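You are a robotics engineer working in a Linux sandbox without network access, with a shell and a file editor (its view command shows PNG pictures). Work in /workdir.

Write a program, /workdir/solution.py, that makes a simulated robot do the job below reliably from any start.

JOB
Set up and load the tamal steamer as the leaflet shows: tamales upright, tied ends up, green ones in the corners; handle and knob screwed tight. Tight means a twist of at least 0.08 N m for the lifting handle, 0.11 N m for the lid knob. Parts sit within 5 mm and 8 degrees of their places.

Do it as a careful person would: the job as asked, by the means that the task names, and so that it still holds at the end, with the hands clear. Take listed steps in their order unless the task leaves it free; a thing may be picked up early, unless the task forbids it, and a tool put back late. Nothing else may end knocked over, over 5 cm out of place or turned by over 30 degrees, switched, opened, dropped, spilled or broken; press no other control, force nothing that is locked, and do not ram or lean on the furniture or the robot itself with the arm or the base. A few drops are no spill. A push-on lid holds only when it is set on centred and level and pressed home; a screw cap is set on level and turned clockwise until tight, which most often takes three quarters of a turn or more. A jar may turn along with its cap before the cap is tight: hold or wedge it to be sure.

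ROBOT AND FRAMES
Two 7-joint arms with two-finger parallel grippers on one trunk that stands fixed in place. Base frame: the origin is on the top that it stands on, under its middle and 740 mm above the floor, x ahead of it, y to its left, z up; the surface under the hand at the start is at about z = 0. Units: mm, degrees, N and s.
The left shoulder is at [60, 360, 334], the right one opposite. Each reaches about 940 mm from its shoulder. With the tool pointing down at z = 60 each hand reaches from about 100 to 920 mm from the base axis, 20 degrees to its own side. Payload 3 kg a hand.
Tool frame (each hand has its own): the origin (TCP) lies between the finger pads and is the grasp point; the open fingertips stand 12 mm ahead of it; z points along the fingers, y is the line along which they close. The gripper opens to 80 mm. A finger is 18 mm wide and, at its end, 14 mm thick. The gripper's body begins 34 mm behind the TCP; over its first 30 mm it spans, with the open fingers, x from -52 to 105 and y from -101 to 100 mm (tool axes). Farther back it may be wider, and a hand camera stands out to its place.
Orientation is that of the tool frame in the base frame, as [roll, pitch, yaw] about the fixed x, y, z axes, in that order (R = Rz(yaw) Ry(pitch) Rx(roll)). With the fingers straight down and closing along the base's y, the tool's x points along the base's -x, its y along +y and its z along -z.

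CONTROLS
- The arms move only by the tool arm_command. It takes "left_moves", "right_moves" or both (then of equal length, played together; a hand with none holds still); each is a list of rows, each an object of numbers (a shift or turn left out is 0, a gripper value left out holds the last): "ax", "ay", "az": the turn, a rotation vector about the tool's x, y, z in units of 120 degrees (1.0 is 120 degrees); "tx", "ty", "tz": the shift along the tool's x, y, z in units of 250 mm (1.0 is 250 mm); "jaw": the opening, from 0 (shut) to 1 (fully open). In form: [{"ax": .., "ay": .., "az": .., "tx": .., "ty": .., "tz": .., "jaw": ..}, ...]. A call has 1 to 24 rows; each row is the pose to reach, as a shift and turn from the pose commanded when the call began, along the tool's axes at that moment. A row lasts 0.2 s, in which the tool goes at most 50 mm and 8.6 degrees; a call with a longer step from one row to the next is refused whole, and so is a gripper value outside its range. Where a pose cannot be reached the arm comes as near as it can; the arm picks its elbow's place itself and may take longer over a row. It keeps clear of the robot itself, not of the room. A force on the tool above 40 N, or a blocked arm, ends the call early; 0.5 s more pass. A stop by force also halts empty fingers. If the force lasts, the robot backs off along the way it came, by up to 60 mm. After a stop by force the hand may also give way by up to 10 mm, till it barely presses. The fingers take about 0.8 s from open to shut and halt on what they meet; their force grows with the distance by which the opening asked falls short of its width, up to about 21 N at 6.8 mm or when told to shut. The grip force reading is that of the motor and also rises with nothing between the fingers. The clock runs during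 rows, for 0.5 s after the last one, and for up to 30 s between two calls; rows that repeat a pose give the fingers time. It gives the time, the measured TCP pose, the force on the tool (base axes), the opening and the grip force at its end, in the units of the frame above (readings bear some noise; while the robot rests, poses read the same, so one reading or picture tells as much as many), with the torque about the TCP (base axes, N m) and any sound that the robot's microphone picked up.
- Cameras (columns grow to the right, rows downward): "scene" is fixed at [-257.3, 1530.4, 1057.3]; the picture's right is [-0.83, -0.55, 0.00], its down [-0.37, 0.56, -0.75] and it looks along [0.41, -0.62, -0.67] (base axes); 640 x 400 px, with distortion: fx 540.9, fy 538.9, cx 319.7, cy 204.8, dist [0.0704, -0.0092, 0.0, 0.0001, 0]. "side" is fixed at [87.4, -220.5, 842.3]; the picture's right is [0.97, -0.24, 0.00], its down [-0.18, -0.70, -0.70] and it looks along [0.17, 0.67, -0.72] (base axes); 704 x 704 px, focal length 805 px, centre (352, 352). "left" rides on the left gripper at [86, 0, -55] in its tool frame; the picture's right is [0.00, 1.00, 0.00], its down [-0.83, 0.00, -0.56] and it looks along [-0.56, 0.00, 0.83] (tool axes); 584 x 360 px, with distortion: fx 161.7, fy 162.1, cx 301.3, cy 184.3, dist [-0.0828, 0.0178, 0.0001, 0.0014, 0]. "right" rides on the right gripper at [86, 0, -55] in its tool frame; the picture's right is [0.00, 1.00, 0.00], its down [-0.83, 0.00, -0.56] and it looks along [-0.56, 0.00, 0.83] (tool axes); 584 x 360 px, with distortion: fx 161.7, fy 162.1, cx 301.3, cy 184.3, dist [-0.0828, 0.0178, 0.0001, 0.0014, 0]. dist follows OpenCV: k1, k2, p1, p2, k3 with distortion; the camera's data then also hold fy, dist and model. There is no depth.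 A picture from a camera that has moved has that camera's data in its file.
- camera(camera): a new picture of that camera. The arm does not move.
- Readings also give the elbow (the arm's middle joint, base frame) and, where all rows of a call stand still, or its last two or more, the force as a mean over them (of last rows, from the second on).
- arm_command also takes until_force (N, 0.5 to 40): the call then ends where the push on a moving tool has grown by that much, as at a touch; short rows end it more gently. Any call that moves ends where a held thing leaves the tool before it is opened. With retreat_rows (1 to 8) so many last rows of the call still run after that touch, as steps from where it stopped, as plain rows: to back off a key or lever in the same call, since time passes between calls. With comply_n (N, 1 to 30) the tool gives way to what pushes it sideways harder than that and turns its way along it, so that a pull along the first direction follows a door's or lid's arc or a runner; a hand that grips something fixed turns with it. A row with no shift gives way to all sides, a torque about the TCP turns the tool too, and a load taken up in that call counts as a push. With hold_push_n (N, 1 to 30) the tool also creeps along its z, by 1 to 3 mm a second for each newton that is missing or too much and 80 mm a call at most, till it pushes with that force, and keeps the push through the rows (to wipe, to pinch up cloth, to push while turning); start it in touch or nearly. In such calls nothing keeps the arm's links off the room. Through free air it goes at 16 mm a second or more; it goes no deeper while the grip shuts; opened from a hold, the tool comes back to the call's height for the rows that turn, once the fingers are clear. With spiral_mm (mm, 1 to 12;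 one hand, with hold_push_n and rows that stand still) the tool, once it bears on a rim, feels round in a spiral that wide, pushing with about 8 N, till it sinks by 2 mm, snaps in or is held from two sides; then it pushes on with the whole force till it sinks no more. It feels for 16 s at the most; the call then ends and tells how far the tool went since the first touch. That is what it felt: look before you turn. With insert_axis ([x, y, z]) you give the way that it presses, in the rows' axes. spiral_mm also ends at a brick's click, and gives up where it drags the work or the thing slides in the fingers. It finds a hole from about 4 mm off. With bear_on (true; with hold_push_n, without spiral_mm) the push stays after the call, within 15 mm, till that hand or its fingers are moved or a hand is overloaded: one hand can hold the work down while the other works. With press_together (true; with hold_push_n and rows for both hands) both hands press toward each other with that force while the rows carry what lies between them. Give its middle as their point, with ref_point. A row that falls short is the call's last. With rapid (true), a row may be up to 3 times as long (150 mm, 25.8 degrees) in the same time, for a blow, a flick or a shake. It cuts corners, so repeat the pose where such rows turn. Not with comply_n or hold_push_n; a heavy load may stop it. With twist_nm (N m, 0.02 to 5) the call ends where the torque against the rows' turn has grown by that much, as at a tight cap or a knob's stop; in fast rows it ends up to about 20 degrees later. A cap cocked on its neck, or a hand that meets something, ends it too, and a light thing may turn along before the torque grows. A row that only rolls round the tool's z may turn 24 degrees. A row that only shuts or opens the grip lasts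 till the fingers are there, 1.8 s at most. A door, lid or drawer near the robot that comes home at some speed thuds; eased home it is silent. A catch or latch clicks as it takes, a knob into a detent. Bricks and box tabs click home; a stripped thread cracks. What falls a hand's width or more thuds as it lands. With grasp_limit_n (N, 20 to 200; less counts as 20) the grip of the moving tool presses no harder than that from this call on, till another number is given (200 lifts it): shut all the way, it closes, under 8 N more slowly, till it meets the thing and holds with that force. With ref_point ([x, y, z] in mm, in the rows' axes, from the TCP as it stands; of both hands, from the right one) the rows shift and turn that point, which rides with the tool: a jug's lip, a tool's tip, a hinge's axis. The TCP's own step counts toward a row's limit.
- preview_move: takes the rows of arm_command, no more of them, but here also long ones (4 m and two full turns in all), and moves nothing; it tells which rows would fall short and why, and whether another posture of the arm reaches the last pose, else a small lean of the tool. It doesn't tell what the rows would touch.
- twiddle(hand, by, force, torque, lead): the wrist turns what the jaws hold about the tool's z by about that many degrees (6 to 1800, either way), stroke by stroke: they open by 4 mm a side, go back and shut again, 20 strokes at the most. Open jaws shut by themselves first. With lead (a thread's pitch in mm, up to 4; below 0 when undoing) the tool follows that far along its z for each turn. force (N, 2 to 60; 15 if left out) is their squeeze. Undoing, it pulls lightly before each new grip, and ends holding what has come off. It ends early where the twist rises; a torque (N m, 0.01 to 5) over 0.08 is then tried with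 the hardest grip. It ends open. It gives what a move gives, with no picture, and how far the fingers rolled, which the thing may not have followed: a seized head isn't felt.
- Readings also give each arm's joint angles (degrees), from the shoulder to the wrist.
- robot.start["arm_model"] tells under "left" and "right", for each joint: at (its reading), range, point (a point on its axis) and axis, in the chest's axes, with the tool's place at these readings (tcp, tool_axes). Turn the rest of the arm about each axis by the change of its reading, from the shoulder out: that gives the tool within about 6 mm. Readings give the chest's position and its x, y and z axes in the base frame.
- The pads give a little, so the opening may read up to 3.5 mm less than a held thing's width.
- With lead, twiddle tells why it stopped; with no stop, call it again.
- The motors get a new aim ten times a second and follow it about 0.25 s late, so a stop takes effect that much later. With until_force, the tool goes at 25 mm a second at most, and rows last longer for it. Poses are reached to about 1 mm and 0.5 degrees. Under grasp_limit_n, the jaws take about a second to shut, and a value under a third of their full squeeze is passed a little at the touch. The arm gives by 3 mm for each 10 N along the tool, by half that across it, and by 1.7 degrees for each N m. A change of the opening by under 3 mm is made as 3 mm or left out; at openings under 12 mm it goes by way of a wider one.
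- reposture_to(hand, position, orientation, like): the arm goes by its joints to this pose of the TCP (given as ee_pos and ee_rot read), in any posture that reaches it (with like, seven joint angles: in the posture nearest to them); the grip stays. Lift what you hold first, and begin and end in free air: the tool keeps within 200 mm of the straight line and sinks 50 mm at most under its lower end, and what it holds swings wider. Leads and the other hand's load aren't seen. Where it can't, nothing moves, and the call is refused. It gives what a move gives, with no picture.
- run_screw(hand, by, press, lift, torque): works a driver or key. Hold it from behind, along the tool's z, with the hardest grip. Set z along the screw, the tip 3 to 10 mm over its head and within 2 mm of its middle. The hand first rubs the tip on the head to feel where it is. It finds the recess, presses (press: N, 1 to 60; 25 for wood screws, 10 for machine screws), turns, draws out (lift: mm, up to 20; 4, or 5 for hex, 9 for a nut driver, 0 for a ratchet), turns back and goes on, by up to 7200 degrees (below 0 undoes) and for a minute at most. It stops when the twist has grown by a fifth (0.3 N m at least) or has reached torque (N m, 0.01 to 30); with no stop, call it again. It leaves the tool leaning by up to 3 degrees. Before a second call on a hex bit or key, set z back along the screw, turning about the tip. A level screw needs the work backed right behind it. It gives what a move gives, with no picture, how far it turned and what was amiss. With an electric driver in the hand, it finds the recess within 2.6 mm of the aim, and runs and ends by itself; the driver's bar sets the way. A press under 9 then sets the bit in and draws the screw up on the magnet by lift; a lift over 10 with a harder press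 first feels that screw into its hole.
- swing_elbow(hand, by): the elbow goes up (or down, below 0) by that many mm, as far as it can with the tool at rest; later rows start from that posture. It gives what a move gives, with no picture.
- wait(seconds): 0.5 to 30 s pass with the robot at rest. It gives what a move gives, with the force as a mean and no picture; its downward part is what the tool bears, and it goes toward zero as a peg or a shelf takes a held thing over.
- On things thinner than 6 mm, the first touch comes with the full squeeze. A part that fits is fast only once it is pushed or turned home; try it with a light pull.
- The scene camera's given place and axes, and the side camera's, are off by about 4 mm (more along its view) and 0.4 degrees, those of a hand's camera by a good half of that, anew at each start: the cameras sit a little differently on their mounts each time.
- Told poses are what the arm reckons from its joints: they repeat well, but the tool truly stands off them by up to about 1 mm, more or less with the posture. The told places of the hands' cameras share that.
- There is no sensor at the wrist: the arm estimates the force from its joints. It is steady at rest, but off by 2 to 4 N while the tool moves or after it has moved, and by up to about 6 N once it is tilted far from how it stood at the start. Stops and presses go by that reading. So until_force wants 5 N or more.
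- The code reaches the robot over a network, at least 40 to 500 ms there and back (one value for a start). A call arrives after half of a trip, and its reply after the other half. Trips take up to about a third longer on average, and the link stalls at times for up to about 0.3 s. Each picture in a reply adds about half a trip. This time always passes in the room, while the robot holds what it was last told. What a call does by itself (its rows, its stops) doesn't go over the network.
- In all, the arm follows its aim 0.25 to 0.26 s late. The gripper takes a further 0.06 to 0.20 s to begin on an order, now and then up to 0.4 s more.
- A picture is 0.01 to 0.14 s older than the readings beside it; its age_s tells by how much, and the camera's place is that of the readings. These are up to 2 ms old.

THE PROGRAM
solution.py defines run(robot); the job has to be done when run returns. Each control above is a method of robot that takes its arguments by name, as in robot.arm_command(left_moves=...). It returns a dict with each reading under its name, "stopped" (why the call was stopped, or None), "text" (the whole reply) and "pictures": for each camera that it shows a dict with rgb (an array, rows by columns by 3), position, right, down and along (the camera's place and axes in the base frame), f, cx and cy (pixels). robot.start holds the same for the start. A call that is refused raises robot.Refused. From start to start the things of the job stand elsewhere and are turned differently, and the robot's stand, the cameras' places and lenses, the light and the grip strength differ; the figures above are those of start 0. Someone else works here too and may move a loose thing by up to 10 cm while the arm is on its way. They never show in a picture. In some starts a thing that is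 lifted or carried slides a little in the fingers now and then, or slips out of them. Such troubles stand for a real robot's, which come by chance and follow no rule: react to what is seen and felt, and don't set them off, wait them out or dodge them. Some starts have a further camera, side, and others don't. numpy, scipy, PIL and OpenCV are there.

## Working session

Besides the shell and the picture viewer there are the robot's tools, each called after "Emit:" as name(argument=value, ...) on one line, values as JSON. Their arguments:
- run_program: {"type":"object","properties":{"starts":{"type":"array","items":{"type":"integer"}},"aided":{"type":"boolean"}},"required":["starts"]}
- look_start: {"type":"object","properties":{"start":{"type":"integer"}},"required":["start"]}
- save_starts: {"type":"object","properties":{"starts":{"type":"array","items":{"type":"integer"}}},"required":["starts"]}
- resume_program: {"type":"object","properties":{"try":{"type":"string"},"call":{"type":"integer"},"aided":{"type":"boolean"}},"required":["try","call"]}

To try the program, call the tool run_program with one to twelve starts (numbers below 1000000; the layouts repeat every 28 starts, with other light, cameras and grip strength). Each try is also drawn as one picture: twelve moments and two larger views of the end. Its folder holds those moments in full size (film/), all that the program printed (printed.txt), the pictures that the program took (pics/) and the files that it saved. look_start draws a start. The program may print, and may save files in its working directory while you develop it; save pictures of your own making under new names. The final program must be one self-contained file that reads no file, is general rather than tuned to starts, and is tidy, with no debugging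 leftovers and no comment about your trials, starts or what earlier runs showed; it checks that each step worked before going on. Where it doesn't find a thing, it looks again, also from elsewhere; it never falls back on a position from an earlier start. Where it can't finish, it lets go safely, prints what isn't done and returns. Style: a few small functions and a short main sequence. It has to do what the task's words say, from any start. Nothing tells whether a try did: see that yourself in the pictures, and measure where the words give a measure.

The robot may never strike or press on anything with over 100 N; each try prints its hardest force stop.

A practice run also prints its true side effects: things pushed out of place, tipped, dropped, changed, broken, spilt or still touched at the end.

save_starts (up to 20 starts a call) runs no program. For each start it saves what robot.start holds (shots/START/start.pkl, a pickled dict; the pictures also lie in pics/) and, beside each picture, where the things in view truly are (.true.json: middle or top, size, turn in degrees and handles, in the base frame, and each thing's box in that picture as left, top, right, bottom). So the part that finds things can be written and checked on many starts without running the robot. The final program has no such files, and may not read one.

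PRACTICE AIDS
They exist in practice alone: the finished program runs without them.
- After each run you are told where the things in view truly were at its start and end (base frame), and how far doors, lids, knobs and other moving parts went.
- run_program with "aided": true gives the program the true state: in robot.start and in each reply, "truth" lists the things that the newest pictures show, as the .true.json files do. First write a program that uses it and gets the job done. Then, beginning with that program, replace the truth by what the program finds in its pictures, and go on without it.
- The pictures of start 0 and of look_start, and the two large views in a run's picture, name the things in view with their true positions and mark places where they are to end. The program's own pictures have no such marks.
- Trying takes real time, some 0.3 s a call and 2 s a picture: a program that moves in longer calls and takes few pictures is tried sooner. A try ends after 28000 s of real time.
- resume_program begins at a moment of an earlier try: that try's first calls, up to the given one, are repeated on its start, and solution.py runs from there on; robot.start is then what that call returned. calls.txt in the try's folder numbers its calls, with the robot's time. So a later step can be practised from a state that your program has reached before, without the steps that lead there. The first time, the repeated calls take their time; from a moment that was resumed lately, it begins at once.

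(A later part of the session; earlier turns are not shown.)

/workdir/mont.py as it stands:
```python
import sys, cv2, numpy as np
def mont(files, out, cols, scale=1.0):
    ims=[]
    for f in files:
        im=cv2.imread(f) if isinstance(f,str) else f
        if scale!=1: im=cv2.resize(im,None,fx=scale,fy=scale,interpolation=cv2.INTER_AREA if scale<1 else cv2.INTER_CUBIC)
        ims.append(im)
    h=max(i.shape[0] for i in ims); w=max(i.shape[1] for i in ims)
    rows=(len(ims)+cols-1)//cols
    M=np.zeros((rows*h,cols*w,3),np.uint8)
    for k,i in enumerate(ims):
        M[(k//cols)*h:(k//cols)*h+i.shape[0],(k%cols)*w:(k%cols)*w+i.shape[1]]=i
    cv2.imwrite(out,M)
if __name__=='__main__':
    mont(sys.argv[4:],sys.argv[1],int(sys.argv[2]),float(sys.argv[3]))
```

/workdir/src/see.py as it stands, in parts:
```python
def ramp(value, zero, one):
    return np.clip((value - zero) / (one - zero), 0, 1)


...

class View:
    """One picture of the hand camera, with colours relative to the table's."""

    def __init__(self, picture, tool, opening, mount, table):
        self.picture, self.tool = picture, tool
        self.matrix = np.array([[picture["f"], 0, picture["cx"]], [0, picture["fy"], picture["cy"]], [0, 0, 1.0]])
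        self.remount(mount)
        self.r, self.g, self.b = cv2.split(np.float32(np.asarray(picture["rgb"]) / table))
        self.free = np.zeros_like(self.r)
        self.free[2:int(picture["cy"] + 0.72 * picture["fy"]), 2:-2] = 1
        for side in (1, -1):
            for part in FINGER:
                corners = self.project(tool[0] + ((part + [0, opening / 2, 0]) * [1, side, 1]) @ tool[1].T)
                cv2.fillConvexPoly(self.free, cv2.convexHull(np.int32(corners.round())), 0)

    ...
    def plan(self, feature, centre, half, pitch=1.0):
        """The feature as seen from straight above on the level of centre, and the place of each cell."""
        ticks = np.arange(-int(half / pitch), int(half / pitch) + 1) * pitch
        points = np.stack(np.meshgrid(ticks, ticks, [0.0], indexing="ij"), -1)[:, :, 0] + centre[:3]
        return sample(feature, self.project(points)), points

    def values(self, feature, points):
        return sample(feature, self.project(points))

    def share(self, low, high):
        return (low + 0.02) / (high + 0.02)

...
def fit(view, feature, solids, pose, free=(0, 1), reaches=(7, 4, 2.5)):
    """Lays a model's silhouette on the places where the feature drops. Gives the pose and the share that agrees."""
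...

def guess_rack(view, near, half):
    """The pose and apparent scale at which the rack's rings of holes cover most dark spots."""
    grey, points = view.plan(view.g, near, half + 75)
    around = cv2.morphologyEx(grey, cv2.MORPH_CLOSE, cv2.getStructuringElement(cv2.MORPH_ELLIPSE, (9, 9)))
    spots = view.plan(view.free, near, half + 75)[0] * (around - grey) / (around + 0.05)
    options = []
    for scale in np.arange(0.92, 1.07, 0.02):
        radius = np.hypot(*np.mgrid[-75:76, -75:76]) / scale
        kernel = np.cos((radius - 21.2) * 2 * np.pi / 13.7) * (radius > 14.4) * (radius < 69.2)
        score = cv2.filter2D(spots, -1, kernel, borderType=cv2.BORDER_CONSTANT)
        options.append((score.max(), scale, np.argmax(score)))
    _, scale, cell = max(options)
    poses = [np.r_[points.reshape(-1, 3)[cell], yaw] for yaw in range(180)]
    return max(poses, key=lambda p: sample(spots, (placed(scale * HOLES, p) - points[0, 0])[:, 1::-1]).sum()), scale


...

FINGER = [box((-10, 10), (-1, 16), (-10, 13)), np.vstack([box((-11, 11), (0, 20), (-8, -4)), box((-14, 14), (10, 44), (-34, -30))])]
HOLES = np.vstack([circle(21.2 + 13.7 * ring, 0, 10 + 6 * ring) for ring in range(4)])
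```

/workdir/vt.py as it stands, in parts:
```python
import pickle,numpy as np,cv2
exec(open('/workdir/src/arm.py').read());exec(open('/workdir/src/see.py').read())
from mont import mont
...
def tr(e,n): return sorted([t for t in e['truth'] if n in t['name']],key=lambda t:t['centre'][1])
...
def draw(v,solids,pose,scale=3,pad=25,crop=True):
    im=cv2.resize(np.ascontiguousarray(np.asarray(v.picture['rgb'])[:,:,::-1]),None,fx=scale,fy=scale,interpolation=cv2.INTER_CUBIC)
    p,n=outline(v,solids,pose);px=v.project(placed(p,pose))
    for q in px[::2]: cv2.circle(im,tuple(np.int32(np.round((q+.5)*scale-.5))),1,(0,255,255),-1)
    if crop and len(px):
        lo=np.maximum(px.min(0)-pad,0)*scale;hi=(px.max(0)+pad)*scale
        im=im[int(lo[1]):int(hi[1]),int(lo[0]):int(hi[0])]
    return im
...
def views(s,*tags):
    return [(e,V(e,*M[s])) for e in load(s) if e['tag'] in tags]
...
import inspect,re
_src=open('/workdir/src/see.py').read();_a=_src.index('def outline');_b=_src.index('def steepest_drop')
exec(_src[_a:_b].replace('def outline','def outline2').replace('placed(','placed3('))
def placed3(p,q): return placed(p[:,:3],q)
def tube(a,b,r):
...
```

```bash
cd /workdir && cat > src/arm.py <<'EOF'
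"""Sets up and loads the tamal steamer with the left arm and the camera on its hand."""
from collections import namedtuple
from functools import partial
from types import SimpleNamespace

import cv2
import numpy as np
from scipy.optimize import least_squares
from scipy.spatial.transform import Rotation

UP = np.array([0.0, 0.0, 1.0])
SHOULDER = np.array([60.0, 360.0, 334.0])
CAMERA = np.array([86.0, 0.0, -55.0])
OVERHEAD = 34.0


class Trouble(Exception):
    pass


# Geometry. A pose is (x, y, z, yaw); models are lists of convex solids, given by their corners.

def turn(axis, degrees):
    return Rotation.from_euler(axis, degrees, degrees=True).as_matrix()


def heading(yaw):
    return np.array([np.cos(np.radians(yaw)), np.sin(np.radians(yaw)), 0.0])


def bearing(point):
    return np.degrees(np.arctan2(point[1] - SHOULDER[1], point[0] - SHOULDER[0]))


def wrap(angle, middle=0.0, period=360):
    return (angle - middle + period / 2) % period - period / 2 + middle


def at(point, z):
    return np.array([point[0], point[1], z], float)


def apart(one, other):
    return np.hypot(one[0] - other[0], one[1] - other[1])


def tool_axes(yaw, lean):
    """Fingers down and closing across yaw; lean tips the wrist toward yaw, away from the camera's side."""
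    return turn("z", yaw) @ turn("y", lean) @ np.diag([-1.0, 1.0, -1.0])


def placed(points, pose):
    return points @ turn("z", pose[3]).T + pose[:3]


def circle(radius, z, count=48, depth=None):
    angle = np.arange(count) * 2 * np.pi / count
    return np.c_[radius * np.cos(angle), (depth or radius) * np.sin(angle), np.full(count, z)]


def lathe(*sections, count=48, flatten=1.0):
    return np.vstack([circle(flatten * radius, z, count, radius) for radius, z in sections])


def tube(one, other, radius):
    ball = lathe(*[(radius * np.cos(a), radius * np.sin(a)) for a in (-1.2, -0.6, 0, 0.6, 1.2)], count=12)
    return np.vstack([ball + one, ball + other])


def box(x, y, z, spacing=1000):
    ticks = [np.linspace(low, high, 2 + int((high - low) / spacing)) for low, high in (x, y, z)]
    return np.stack(np.meshgrid(*ticks), -1).reshape(-1, 3)


# Motion

class Arm:
    def __init__(self, robot, side):
        self.robot, self.side, self.reply = robot, side, robot.start
        self.yaw, self.mount, self.table, self.taken_at = 0.0, np.zeros(6), np.full(3, 180.0), None
        self.adopt()

    def read(self, name):
        return self.reply[f"{self.side}_{name}"]

    def measured(self):
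        return np.array(self.read("ee_pos"), float), turn("xyz", self.read("ee_rot"))

    def adopt(self):
        """Takes the measured pose as the commanded one."""
        self.pos, self.rot = self.measured()
        self.goal = self.pos
        self.yaw = wrap(np.degrees(np.arctan2(-self.rot[0, 1], self.rot[1, 1])), self.yaw)
        self.lean = np.degrees(np.arctan2(self.rot[2, 0], -self.rot[2, 2]))

    def row(self, pos, rot):
        shift = self.rot.T @ (pos - self.pos) / 250
        twist = Rotation.from_matrix(self.rot.T @ rot).as_rotvec(degrees=True) / 120
        return dict(zip(("tx", "ty", "tz", "ax", "ay", "az"), map(float, [*shift, *twist])))

    def send(self, rows, **options):
        self.reply = self.robot.arm_command(**{f"{self.side}_moves": rows}, **options)
        stopped = self.reply["stopped"]
        if stopped:
            self.adopt()
            if "left the tool" in stopped:
                self.taken_at = None
                raise Trouble("it slipped out of the fingers")
        return stopped

    def arrive(self, waypoint):
        """Checks that the waypoint was reached and corrects a share of the error with the next move."""
        self.goal, (self.yaw, self.lean) = waypoint[:3], waypoint[3:]
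        pos, rot = self.measured()
        aimed = tool_axes(self.yaw, self.lean)
        gap = Rotation.from_matrix(aimed.T @ rot).as_rotvec(degrees=True)
        if np.linalg.norm(pos - self.goal) > 6 or np.linalg.norm(gap) > 3:
            self.adopt()
            raise Trouble("the arm fell short of a pose")
        self.pos = self.goal + 0.3 * (pos - self.goal)
        self.rot = aimed @ Rotation.from_rotvec(0.3 * gap, degrees=True).as_matrix()

    def move(self, pos=None, yaw=None, lean=None, jaw=None, step=40, **options):
        """A straight move. With until_force it tells whether it ended at a touch."""
        here = np.r_[self.goal, self.yaw, self.lean]
        way = np.r_[self.goal if pos is None else pos, self.yaw if yaw is None else yaw, self.lean if lean is None else lean] - here
        count = max(1, int(np.ceil(max(np.linalg.norm(way[:3]) / step, np.hypot(*way[3:]) / 7.5))))
        path = [here + way * (k + 1) / count for k in range(count)]
        for first in range(0, count, 24):
            part = path[first:first + 24]
            rows = [self.row(p[:3], tool_axes(*p[3:])) for p in part]
            if jaw is not None:
                rows[0]["jaw"] = jaw / 80
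            if self.send(rows, **options):
                if "until_force" in options:
                    return True
                raise Trouble("the hand met something on its way")
            self.arrive(part[-1])
        return False

    def rise(self, height):
        if self.goal[2] < height - 2:
            self.move(at(self.goal, height))

    def travel(self, pos, yaw=0.0, lean=0.0, jaw=None, above=210):
        """Up, across and down; a short way is taken directly."""
        if apart(pos, self.goal) > 30 or abs(yaw - self.yaw) > 30:
            self.rise(above)
            self.move(at(pos, max(above, pos[2])), yaw, lean, jaw)
        if np.linalg.norm(np.r_[pos - self.goal, yaw - self.yaw, lean - self.lean]) > 0.05:
            self.move(pos, yaw, lean, jaw)

    def straighten_elbow(self):
        if abs(self.read("joint angles")[2]) > 35:
            self.rise(270)
            neutral = [-bearing(self.goal), 0, 0, 150, 0, 60, self.yaw - bearing(self.goal)]
            self.reply = self.robot.reposture_to(hand=self.side, position=self.read("ee_pos"), orientation=self.read("ee_rot"),
                                                 like=[float(angle) for angle in neutral])
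            self.adopt()

    def jaws(self, opening):
        self.send([{"jaw": opening / 80}])
        return self.read("gripper_width")

    def grip(self, pos, width, ask=0.0):
        """Goes down round a thing of that width and closes on it."""
        for _ in range(2):
            touched = self.move(pos, step=5, until_force=10)
            if not touched:
                break
        if touched and np.linalg.norm(self.goal - pos) > 2.5:
            raise Trouble("the fingers met something")
        if abs(self.jaws(ask) - width) > min(3.5, 0.55 * width):
            raise Trouble("the grip missed")
        self.taken_at = (self.goal, self.yaw, self.lean)

    def release(self, margin=10):
        self.taken_at = None
        self.jaws(min(80, self.read("gripper_width") + margin))

    def look(self):
        picture = self.robot.camera(camera=self.side)["pictures"][self.side]
        return View(picture, self.measured(), self.read("gripper_width"), self.mount, self.table)

    def look_down(self, camera, yaw=0.0, jaw=80, above=210):
        self.travel(np.asarray(camera, float) - tool_axes(yaw, OVERHEAD) @ CAMERA, yaw, OVERHEAD, jaw, above)
        return self.look()


EOF
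python3 - <<'EOF'
s=open('/workdir/src/see.py').read()
a=s.index('def placed');b=s.index('class View')
s=s[:a]+s[b:]
s='# Pictures\n\n'+s
s=s.replace('''        self.r, self.g, self.b = cv2.split''','''        self.r, self.g, self.b = cv2.split''')
a=s.index('    def share(');b=s.index('def outline')
s=s[:a]+'''
def ratio(low, high):
    return (low + 0.02) / (high + 0.02)


def blue(view):
    return ramp(ratio(view.r, view.b), 0.8, 0.55) * ramp(ratio(view.g, view.b), 1.0, 0.85)


def red(view):
    return ramp(ratio(view.g, view.r), 0.6, 0.45)


def green(view):
    return ramp(ratio(view.r, view.g), 1.0, 0.88) * ramp(ratio(view.b, view.g), 0.9, 0.75)


def corn(view):
    hue = ratio(view.g, view.r)
    return ramp(hue, 0.8, 0.88) * ramp(hue, 1.1, 1.02) * ramp(ratio(view.b, view.g), 0.92, 0.82)


def wood(view):
    return ramp(ratio(view.b, view.r), 0.8, 0.65) * ramp(ratio(view.g, view.r), 0.92, 0.84) * (1 - red(view))


def black(view):
    return ramp(np.maximum(view.r, view.b) / np.percentile(view.g[view.free > 0], 75), 0.6, 0.4)


def dim(view):
    return -view.r


def leafy(view):
    return 2 * view.g - view.r - view.b


'''+s[b:]
a=s.index('FINGER =');s=s[:a]
a=s.index('def guess_rack')
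s=s[:a]+'''def template(solid_list, yaw, pitch):
    """Weights that reward a band inside a model's outline, seen from above, and punish one outside it."""
    half = int(max(np.linalg.norm(solid[:, :2], axis=1).max() for solid in solid_list) / pitch) + 8
    shape = np.zeros((2 * half + 1, 2 * half + 1), np.uint8)
    for solid in solid_list:
        corners = placed(solid, [0, 0, 0, yaw])[:, 1::-1] / pitch + half
        cv2.fillConvexPoly(shape, cv2.convexHull(np.int32(corners.round())), 1)
    inside, outside = (cv2.distanceTransform(side, cv2.DIST_L2, 3) for side in (shape, 1 - shape))
    inside, outside = (inside > 1) & (inside < 9), (outside > 1) & (outside < 6)
    return inside / inside.sum() - outside / outside.sum()


def candidates(view, thing, near, half, pitch=2.0):
    """Poses at which the thing's colour fills its outline, the best first."""
    mask, points = view.plan(thing.colour(view) * view.free, at(near, near[2] + thing.level), half + 110, pitch)
    scores = np.array([cv2.filter2D(mask, -1, template(thing.rough, yaw, pitch), borderType=cv2.BORDER_CONSTANT) for yaw in thing.yaws])
    best = scores.max(0) * (np.abs(points[..., :2] - near[:2]).max(2) <= half)
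    for _ in range(8):
        cell = np.unravel_index(np.argmax(best), best.shape)
        if best[cell] < 0.4:
            return
        yield np.r_[at(points[cell], near[2]), thing.yaws[np.argmax(scores[(slice(None), *cell)])]]
        best[np.linalg.norm(points - points[cell], axis=2) < 30] = 0


def find_all(view, thing, near, half):
    free = (0, 1, 3) if len(thing.yaws) > 1 else (0, 1)
    found = []
    for guess in candidates(view, thing, near, half):
        pose, agreed = fit(view, thing.edge(view), thing.solids, guess, free)
        if agreed > 0.55 and all(apart(pose, other) > 25 for other in found):
            found.append(pose)
    return found


def find_pot(view, near, half):
    for pose in candidates(view, POT, at(near, 0), half):
        pose = fit(view, dim(view), POT.rough, pose)[0]
        bars = np.array([[side * x, y, 81.4] for side in (1, -1) for x, y in [(120, -14), (120, 0), (120, 14), (108, 27), (108, -27)]])
        dark = black(view) * (1 - blue(view)) * view.free
        darkness = [view.values(dark, placed(bars, np.r_[pose[:3], yaw])).mean() for yaw in range(-90, 90)]
        pose, agreed = fit(view, dim(view), POT.solids, np.r_[pose[:3], np.argmax(darkness) - 90], (0, 1, 3), (4, 2.5, 2.5))
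        if max(darkness) > 0.35 and agreed > 0.5:
            return pose
    return None


def find_lid(view, near, half):
    for pose in find_all(view, LID, near, half):
        centre, agreed = fit(view, view.r - 0.3 * view.b, BOSS, pose, reaches=(6, 3, 2))
        if agreed > 0.6 and apart(centre, pose) < 8:
            return centre
    return None


def find_handle(view, near, half):
    for pose in find_all(view, HANDLE, at(near, 0), half):
        if view.values(wood(view), placed(circle(15, 8), pose)).mean() > 0.25:
            return pose
    return None


def find_knob(view, near, half):
    for pose in find_all(view, KNOB, at(near, 0), half):
        if view.values(black(view) + 1 - view.free, placed(circle(36, 20), pose)).mean() < 0.35:
            return pose
    return None


def find_stand(view, near, half):
    """The middle of the two red dividers in their stand."""
    for pose in candidates(view, RED_PAIR, at(near, 0), half):
        pose, agreed = fit(view, RED_PAIR.edge(view), RED_PAIR.solids, pose, (0, 1, 3), (10, 7, 4, 2.5))
        if agreed > 0.4:
            return pose
    return None


def find_top_edge(view, near, silver):
    """A standing divider seen from right above: a bright line with two slots, or a red line with two ends."""
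    feature = view.g if silver else view.r - view.g
    stations, across = np.arange(-40, 41, 2.0) * (1 if silver else 1.6), np.arange(-12, 12.1, 0.25)
    grid = np.stack(np.meshgrid(stations, across, [0.0], indexing="ij"), -1)[:, :, 0]
    strip = view.values(feature, placed(grid, near))
    ridge = cv2.blur(strip, (9, 1)) - np.maximum(*(np.roll(cv2.blur(strip, (9, 1)), shift, 1) for shift in (14, -14)))
    offsets = across[16:-16][np.argmax(ridge[:, 16:-16], 1)]
    line = least_squares(lambda v: v[0] + v[1] * stations - offsets, [np.median(offsets), 0], loss="cauchy", f_scale=0.4)
    if np.mean(abs(line.fun) < 1) < 0.7:
        return None
    pose = np.r_[placed(np.array([0, line.x[0], 0]), near), near[3] + np.degrees(line.x[1])]
    ticks, shifts = np.arange(-100, 100.1, 0.25), np.arange(-14, 14.01, 0.1)
    profile = cv2.GaussianBlur(view.values(feature, placed(np.outer(ticks, [1, 0, 0]), pose)), (1, 9), 0)[:, 0]
    level = np.log(np.maximum(profile, 0) + 0.1)
    marks = [(19, 0.5), (23.5, -1), (28, 0.5)] if silver else [(75, 1), (77, -1)]
    score = sum(weight * np.interp(shifts + side * x, ticks, level) for x, weight in marks for side in (1, -1))
    if score.max() < 0.25:
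        return None
    weight = np.maximum(score - 0.7 * score.max(), 0) * (abs(shifts - shifts[np.argmax(score)]) < 2.5)
    return np.r_[pose[:3] + heading(pose[3]) * np.average(shifts, weights=weight), pose[3]]


'''+s[a:]
s+='''# The parts, in millimetres

Thing = namedtuple("Thing", "solids rough level colour edge yaws")

FINGER = [box((-10, 10), (-1, 16), (-10, 13)), np.vstack([box((-11, 11), (0, 20), (-8, -4)), box((-14, 14), (10, 44), (-34, -30))])]
HOLES = np.vstack([circle(21.2 + 13.7 * ring, 0, 10 + 6 * ring) for ring in range(4)])
POT_BODY = [lathe((84, 2), (94.2, 96.4), (91.8, 98.8), count=96)]
POT_GRIPS = [tube([side * x0, y0, 81.4], [side * x1, y1, 81.4], 3.3) for side in (1, -1)
             for x0, y0, x1, y1 in [(95, 27.5, 112, 27.5), (95, -27.5, 112, -27.5), (120, -19.5, 120, 19.5)]]
LID_SOLIDS = [lathe((86, 0), (96, 8.4), (96, 11.4)), lathe((85.3, 12), (85.3, 42.8), (10, 54))]
BOSS = [lathe((8.7, 56.2), (8.7, 58.2)), lathe((2.2, 55), (2.2, 68))]
HANDLE_HEAD = [lathe((11.7, 55.5), (11.7, 72.4), (8.7, 76))]
KNOB_SOLIDS = [lathe((10.7, 0), (10.7, 14)), lathe((16.5, 15.4), (16.5, 26), (15, 27.5))]
RED_PLATES = [box((-76, 76), (y - 1.5, y + 1.5), (25, 60)) for y in (-17, 17)]
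UPRIGHT = [lathe((15.8, 0), (18.1, 5), (18.6, 42), (17.8, 57), (15.8, 67), (8.4, 79), count=24, flatten=0.85),
           lathe((8.4, 79), (13, 97.5), count=24, flatten=0.82)]
LYING = [solid[:, ::-1] + [-49, 0, 14.5] for solid in UPRIGHT]

POT = Thing(POT_BODY + POT_GRIPS, POT_BODY, 97, blue, dim, [0])
LID = Thing(LID_SOLIDS, LID_SOLIDS, 10, blue, dim, [0])
HANDLE = Thing(HANDLE_HEAD, HANDLE_HEAD, 68, black, dim, [0])
KNOB = Thing(KNOB_SOLIDS, KNOB_SOLIDS, 22, black, dim, [0])
RED_PAIR = Thing(RED_PLATES, [np.vstack(RED_PLATES)], 55, red, lambda view: view.r - 1.5 * view.g, range(-90, 90, 6))


def tamal(colour, upright):
    if upright:
        return Thing(UPRIGHT, UPRIGHT, 60, colour, leafy, range(0, 180, 30))
    return Thing(LYING, LYING, 18, colour, leafy, range(-180, 180, 10))


'''
open('/workdir/src/see.py','w').write(s)
EOF
cat > t6.py <<'EOF'
from vt import *
import time
np.set_printoptions(suppress=True)
def d(p,t,off=0,per=360): return None if p is None else np.round(np.r_[p[:2]-t['centre'][:2],wrap(p[3]-t['yaw']-off,0,per)],1).tolist()
for s in (0,6,9,12,16,19,22,30):
    print('==',s);t0=time.time()
    for e,v in views(s,'A','pot90'): print(' pot',e['tag'],d(find_pot(v,np.array([330,450,0]),300),tr(e,'pot')[0],90,180),end='')
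    for e,v in views(s,'B','lid'): print(' lid',e['tag'],d(find_lid(v,np.array([330,800,0]),330),tr(e,'lid')[0],0,1e-3),end='')
    print()
    for e,v in views(s,'B','handle','stand'): print(' handle',e['tag'],d(find_handle(v,np.array([330,800,0]),330),tr(e,'handle')[0],0,1e-3),end='')
    for e,v in views(s,'B','stand'): print(' stand',e['tag'],np.round(find_stand(v,np.array([330,800,0]),330),1),end='')
    print()
    for e,v in views(s,'small','knob','stand','A'):
        k=find_knob(v,np.array([130,600,0]),130);print(' knob',e['tag'],k if k is None else k[:2].round(1),end='')
    print()
    ev=views(s,'stand','div')
    if ev:
        y0=50*(s==19)
        for (e,v),y,sil in ((ev[0],734,1),(ev[1],700,1),(ev[0],768,0),(ev[2],802,0)):
            p=find_top_edge(v,np.array([343,y+y0+2,60,1.]),sil);print(' edge',p if p is None else p.round(1)[[0,1,3]],end='')
        print()
    for e,v in views(s,'A','board'):
        for n,c in (('banana',green),('corn',corn)):
            F=sorted(find_all(v,tamal(c,False),np.array([310,270,14]),220),key=lambda p:p[1]);T=tr(e,n)
            print(' ',e['tag'],n,len(F),[d(p,min(T,key=lambda t:apart(t['centre'],p)),90) for p in F])
    print('  time',round(time.time()-t0,1))
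EOF
python3 t6.py
```

```text
== 0
 pot A [1.2, -4.6, -62.5] pot pot90 None lid B None lid lid [-0.7, 0.6, 0.0]
 handle B [1.1, 0.4, 0.0] handle handle [1.0, 0.4, 0.0] handle stand [0.8, 0.6, 0.0] stand B [342.7 784.9   0.   -0.1] stand stand [340.5 786.6   0.    0.2]
 knob A [163.8 624.3] knob small [147.2 647.8] knob knob [147. 648.] knob stand [148.1 648.4]
 edge [340.  735.4   0.1] edge [338.4 700.9   0.3] edge [340.8 768.4   0.2] edge [329.4 803.1  -0.1]
  A banana 7 [[0.6, 0.7, 0.2], [0.1, 0.5, 0.1], [-27.0, 1.0, 178.5], [-27.4, -0.9, 179.4], [0.7, 0.2, 0.3], [1.2, 1.3, -0.4], [-28.0, 3.1, 179.8]]
  A corn 6 [[-27.6, -0.9, 179.0], [0.7, -0.5, 0.4], [0.9, 0.3, -0.5], [-27.9, 1.4, -179.8], [-27.1, 0.0, 178.3], [1.8, 0.9, -0.5]]
  board banana 8 [[-30.0, -1.2, 179.8], [0.4, 1.0, 0.3], [0.0, 0.8, 0.3], [-28.6, 1.3, 179.8], [-27.7, 0.0, 179.8], [0.4, 0.9, 0.2], [0.8, 2.2, 0.4], [-28.9, 4.0, 179.2]]
  board corn 5 [[-30.5, -0.3, 179.3], [0.2, 0.2, 0.4], [1.1, 0.9, -0.0], [-28.1, 2.1, 179.1], [0.9, 1.3, 0.1]]
  time 3.3
== 6
 pot A [0.7, -1.9, 0.4] pot pot90 [0.9, -0.3, -0.3] lid B None lid lid [0.4, 0.1, 0.0]
 handle B [1.0, -0.7, 0.0] handle handle [1.5, -0.3, 0.0] handle stand [1.5, -1.0, 0.0] stand B [339.4 783.8   0.    0.1] stand stand [341.4 785.1   0.    0.3]
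 knob A [174.9 691.2] knob small [176.1 691.7] knob knob [175.6 692. ] knob stand [176.7 691.4]
 edge [340.7 733.8   0.1] edge [339.1 699.9  -0.2] edge [340.8 767.5   0.3] edge [329.3 802.1  -0.2]
  A banana 8 [[1.1, -1.0, -0.2], [-23.4, 7.2, 179.1], [1.2, -1.3, -0.8], [-23.7, 9.9, 178.4], [1.2, -0.6, -0.2], [-25.7, 9.5, 178.0], [1.0, -0.5, -0.6], [-22.5, 11.0, 178.9]]
  A corn 8 [[2.0, -1.7, 0.1], [-25.7, 11.5, -179.3], [1.7, -1.1, -0.3], [-24.1, 9.1, 178.8], [0.8, -1.5, 0.2], [-25.3, 10.2, 179.5], [0.6, -1.2, -0.0], [-27.6, 8.8, 179.0]]
  board banana 7 [[1.0, -0.7, 0.0], [-25.3, 8.1, 179.0], [0.8, -0.9, -0.2], [-24.8, 10.0, 179.8], [0.9, -0.1, -0.2], [-25.5, 9.7, -180.0], [0.6, -0.1, -0.6]]
  board corn 8 [[1.3, -1.4, 0.5], [-26.1, 11.3, -179.1], [1.2, -0.4, -0.1], [-27.0, 10.3, 179.8], [0.4, -0.7, -0.4], [-26.6, 11.8, 179.2], [0.2, -0.4, -0.6], [-26.0, 8.8, 178.6]]
  time 3.1
== 9
 pot A [-2.1, -0.7, -0.6] lid B None
 handle B [0.7, 0.4, 0.0] handle handle [0.2, 0.6, 0.0] handle stand [-0.3, -0.6, 0.0] stand B [342.  785.5   0.   -0. ] stand stand [339.5 785.6   0.    0.5]
 knob A [173.6 599.6] knob small [162.3 619.9] knob knob [161.7 620. ] knob stand [163.1 619.5]
 edge [339.5 735.    0.8] edge [337.5 700.6   0.1] edge [339.4 767.7   0.5] edge [338.4 803.1   0.3]
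  A banana 8 [[-0.7, 0.6, 1.0], [-26.7, 3.1, -179.9], [-1.2, 0.4, 0.8], [-27.7, 5.6, 178.8], [-1.5, 1.0, 1.0], [-28.7, 4.7, -180.0], [-1.8, 1.1, 0.0], [-29.6, 7.6, -180.0]]
  A corn 8 [[-0.8, -0.5, -0.7], [-28.3, 6.2, -177.8], [-1.6, 0.0, 1.4], [-33.1, 4.2, -178.1], [-1.5, 0.6, 1.0], [-31.0, 6.4, -178.6], [-2.3, 0.1, 0.3], [-33.8, 3.8, -179.6]]
  time 2.2
== 12
 pot A [0.7, -0.5, 0.2] lid B None
 handle B [0.6, -0.8, 0.0] handle handle [84.8, 4.9, 0.0] handle stand [1.3, -1.0, 0.0] stand B [342.4 783.4   0.   -0.2] stand stand [342.3 784.8   0.    0.1]
 knob A [122.8 601.5] knob small [107.9 619.2] knob knob [109.9 619.6] knob stand [109.1 619. ]
 edge [341.5 733.4   0.2] edge [340.6 699.3   0.3] edge [342.6 766.9   0.3] edge [330.9 801.5  -0.3]
  A banana 8 [[0.8, -1.1, 0.0], [-25.0, 4.3, 179.7], [-0.0, -1.1, -0.2], [-27.5, 7.6, 178.8], [0.4, 0.1, -0.2], [-26.3, 6.9, 178.8], [0.3, -0.2, -1.1], [-24.6, 9.1, 178.7]]
  A corn 7 [[-0.2, -0.4, -0.3], [0.8, -1.3, -0.8], [-28.0, 6.8, 178.8], [0.3, -1.0, -0.8], [-28.2, 8.7, 179.5], [1.0, 0.1, -0.9], [-29.3, 7.7, 179.6]]
  time 2.2
== 16
 pot A [2.7, 0.2, 63.2] lid B None
 handle B [-0.1, -0.1, 0.0] handle handle [0.9, -0.6, 0.0] handle stand [0.9, -0.7, 0.0] stand B [341.3 784.4   0.    0.1] stand stand [340.9 785.4   0.    0.2]
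 knob A [ 97.  620.5] knob small [ 96.8 621.6] knob knob [ 95.7 621.9] knob stand [ 98.1 622.1]
 edge [340.8 733.9   0.3] edge [337.9 700.    0.2] edge [340.8 767.4   0.1] edge [329.5 801.9  -0.1]
  A banana 8 [[-23.6, -9.0, -179.1], [1.9, -1.1, 0.8], [-24.8, -6.0, 179.0], [0.7, -1.2, -0.1], [-25.5, -7.8, -179.0], [1.2, -1.1, 0.1], [-26.7, -4.3, -180.0], [0.2, -0.3, -0.3]]
  A corn 8 [[-28.6, -5.1, -179.2], [1.4, -0.2, 0.5], [-26.5, -7.5, 178.0], [1.5, -1.6, -0.3], [-28.3, -6.4, 178.5], [1.3, -1.6, -1.0], [-27.0, -8.3, 177.8], [0.3, -1.6, -0.2]]
  time 2.2
== 19
 pot A [1.6, -2.9, -0.5] pot pot90 [-0.1, 0.1, -0.2] lid B None lid lid [0.5, 0.3, 0.0]
 handle B [0.2, 0.3, 0.0] handle handle [1.0, 0.0, 0.0] handle stand [0.6, 0.5, 0.0] stand B [340.4 835.6   0.   -0. ] stand stand [340.8 835.8   0.    0. ]
 knob A None knob small [214.6 731.6] knob knob [215.1 732.6] knob stand [214.8 732.7]
 edge [340.5 784.8   0.2] edge [339.1 750.1  -0.1] edge [340.9 817.5   0. ] edge [340.3 852.   -0.3]
  A banana 8 [[0.0, -1.1, -0.0], [-27.8, -1.1, 179.9], [0.7, -1.5, 0.2], [-28.0, 1.1, 179.4], [0.2, -0.7, 0.2], [-27.5, 0.3, 179.2], [0.2, -0.8, -0.5], [-28.3, 3.1, 179.6]]
  A corn 8 [[0.4, -1.4, -0.1], [-28.8, 2.7, 180.0], [0.1, -1.0, 0.3], [-28.6, 0.5, 179.7], [0.4, -0.4, 0.1], [-28.1, 2.6, 179.3], [1.0, -0.8, 0.1], [-28.9, -0.2, 179.7]]
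  board banana 6 [[1.2, -0.4, 0.1], [-27.8, -0.2, 178.5], [1.4, -0.6, 0.3], [-28.2, 1.9, 179.8], [0.9, 0.3, 0.1], [-29.0, 1.2, -179.2]]
  board corn 8 [[1.0, -0.5, 0.1], [-29.1, 3.8, 179.4], [0.8, -0.1, 0.6], [-28.6, 1.2, 179.4], [1.2, 0.2, -0.2], [-29.5, 3.6, 179.6], [1.9, -0.8, -0.5], [-27.7, 0.0, 179.2]]
  time 3.1
== 22
 pot A [-0.6, -2.4, -0.2] pot pot90 [-1.0, 0.1, -0.2] lid B None lid lid [-1.5, 0.3, 0.0]
 handle B [-0.7, -0.3, 0.0] handle handle [-0.7, 0.2, 0.0] handle stand [-0.6, -0.4, 0.0] stand B [340.9 784.3   0.   -0.1] stand stand [339.4 785.6   0.    0.2]
 knob A [134.7 682.9] knob small [135.3 683.7] knob knob [135.1 684. ] knob stand [135.9 683.5]
 edge [338.5 734.3   0.3] edge [337.1 700.3  -0.1] edge [339.3 767.3   0.1] edge [339.7 802.5  -0.1]
  A banana 8 [[-26.4, -2.6, 178.2], [-0.5, -0.6, 0.2], [-27.8, -1.1, 179.9], [-0.5, -1.0, 0.1], [-29.4, -1.8, -179.1], [-1.1, -0.0, 0.2], [-1.4, -0.2, -0.4], [-30.6, 1.2, -179.8]]
  A corn 8 [[0.4, -0.7, -0.5], [-27.3, 1.1, 178.7], [-30.7, -2.6, 179.2], [-0.1, -1.8, -0.5], [-0.2, -1.5, -0.4], [-29.8, -0.4, 177.9], [-29.6, -1.9, 179.1], [-0.5, -0.6, -0.6]]
  board banana 6 [[-0.6, -0.3, -0.1], [-28.8, -0.5, 179.9], [-0.5, -0.4, 0.2], [-1.2, 0.6, -0.3], [-1.2, 0.8, 0.6], [-32.1, 1.5, -179.1]]
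  board corn 8 [[-0.3, -0.1, -0.1], [-30.8, 1.5, -179.9], [-28.8, -1.7, 178.5], [-0.3, -1.1, -0.5], [-1.0, -0.2, -0.9], [-31.0, 0.7, 179.0], [-28.9, -1.3, 179.1], [-0.1, -0.1, -1.2]]
  time 3.1
== 30
 pot A [0.4, -3.2, 80.0] lid B None
 handle B [-1.0, 1.8, 0.0] handle handle [0.1, 0.8, 0.0] stand B [347.8 785.6   0.   -0.5]
 knob A [105.  609.1] knob small [104.5 609.5]
  A banana 7 [[-26.0, -2.8, 177.1], [-1.0, -0.6, -0.6], [-27.2, -0.8, 177.4], [-1.5, -0.7, -0.7], [-27.0, -1.5, 177.8], [-1.8, -0.1, -0.8], [-1.3, 0.5, -2.1]]
  A corn 8 [[-1.5, 1.1, -0.9], [-30.4, 2.3, 177.0], [-29.0, -1.4, 178.6], [-0.6, 0.3, 0.1], [-29.4, 0.3, 179.3], [-0.6, 0.5, -0.8], [-27.6, -0.4, 176.9], [-0.8, 0.7, -1.6]]
  time 1.6
```

```bash
cd /workdir && cat > t0.py <<'EOF'
from vt import *
np.set_printoptions(suppress=True)
ims=[]
for s,t in ((0,'pot90'),(0,'A'),(16,'A'),(30,'A')):
    (e,v),=views(s,t);c=tr(e,'pot')[0]
    cs=list(candidates(v,POT,np.array([330,450,0.]),300));print(c['centre'],c['yaw'],cs)
    p=fit(v,dim(v),POT.rough,cs[0] if cs else np.r_[c['centre'][:2],0,0]);print(p)
    ims.append(draw(v,POT.solids,np.r_[p[0][:3],c['yaw']+90],1,crop=False));ims.append(cv2.cvtColor(np.uint8(255*blue(v)),8));ims.append(cv2.cvtColor(np.uint8(255*black(v)*(1-blue(v))),8))
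mont(ims,'v/a.png',3)
EOF
python3 t0.py
```

```text
[358.0, 552.0, 49.0] -101.0 [array([358., 554.,   0.,   0.])]
(array([358.34539936, 552.31188639,   0.        ,   0.        ]), np.float64(0.7666666666666667))
[358.0, 552.0, 49.0] -101.0 [array([358., 554.,   0.,   0.])]
(array([359.38561111, 547.48847942,   0.        ,   0.        ]), np.float64(0.8324873096446701))
[341.0, 548.0, 49.0] -85.0 [array([342., 546.,   0.,   0.])]
(array([343.83198219, 548.16829987,   0.        ,   0.        ]), np.float64(0.7164948453608248))
[303.0, 570.0, 49.0] -94.0 [array([308., 564.,   0.,   0.])]
(array([303.41772476, 566.58460101,   0.        ,   0.        ]), np.float64(0.6443514644351465))
```

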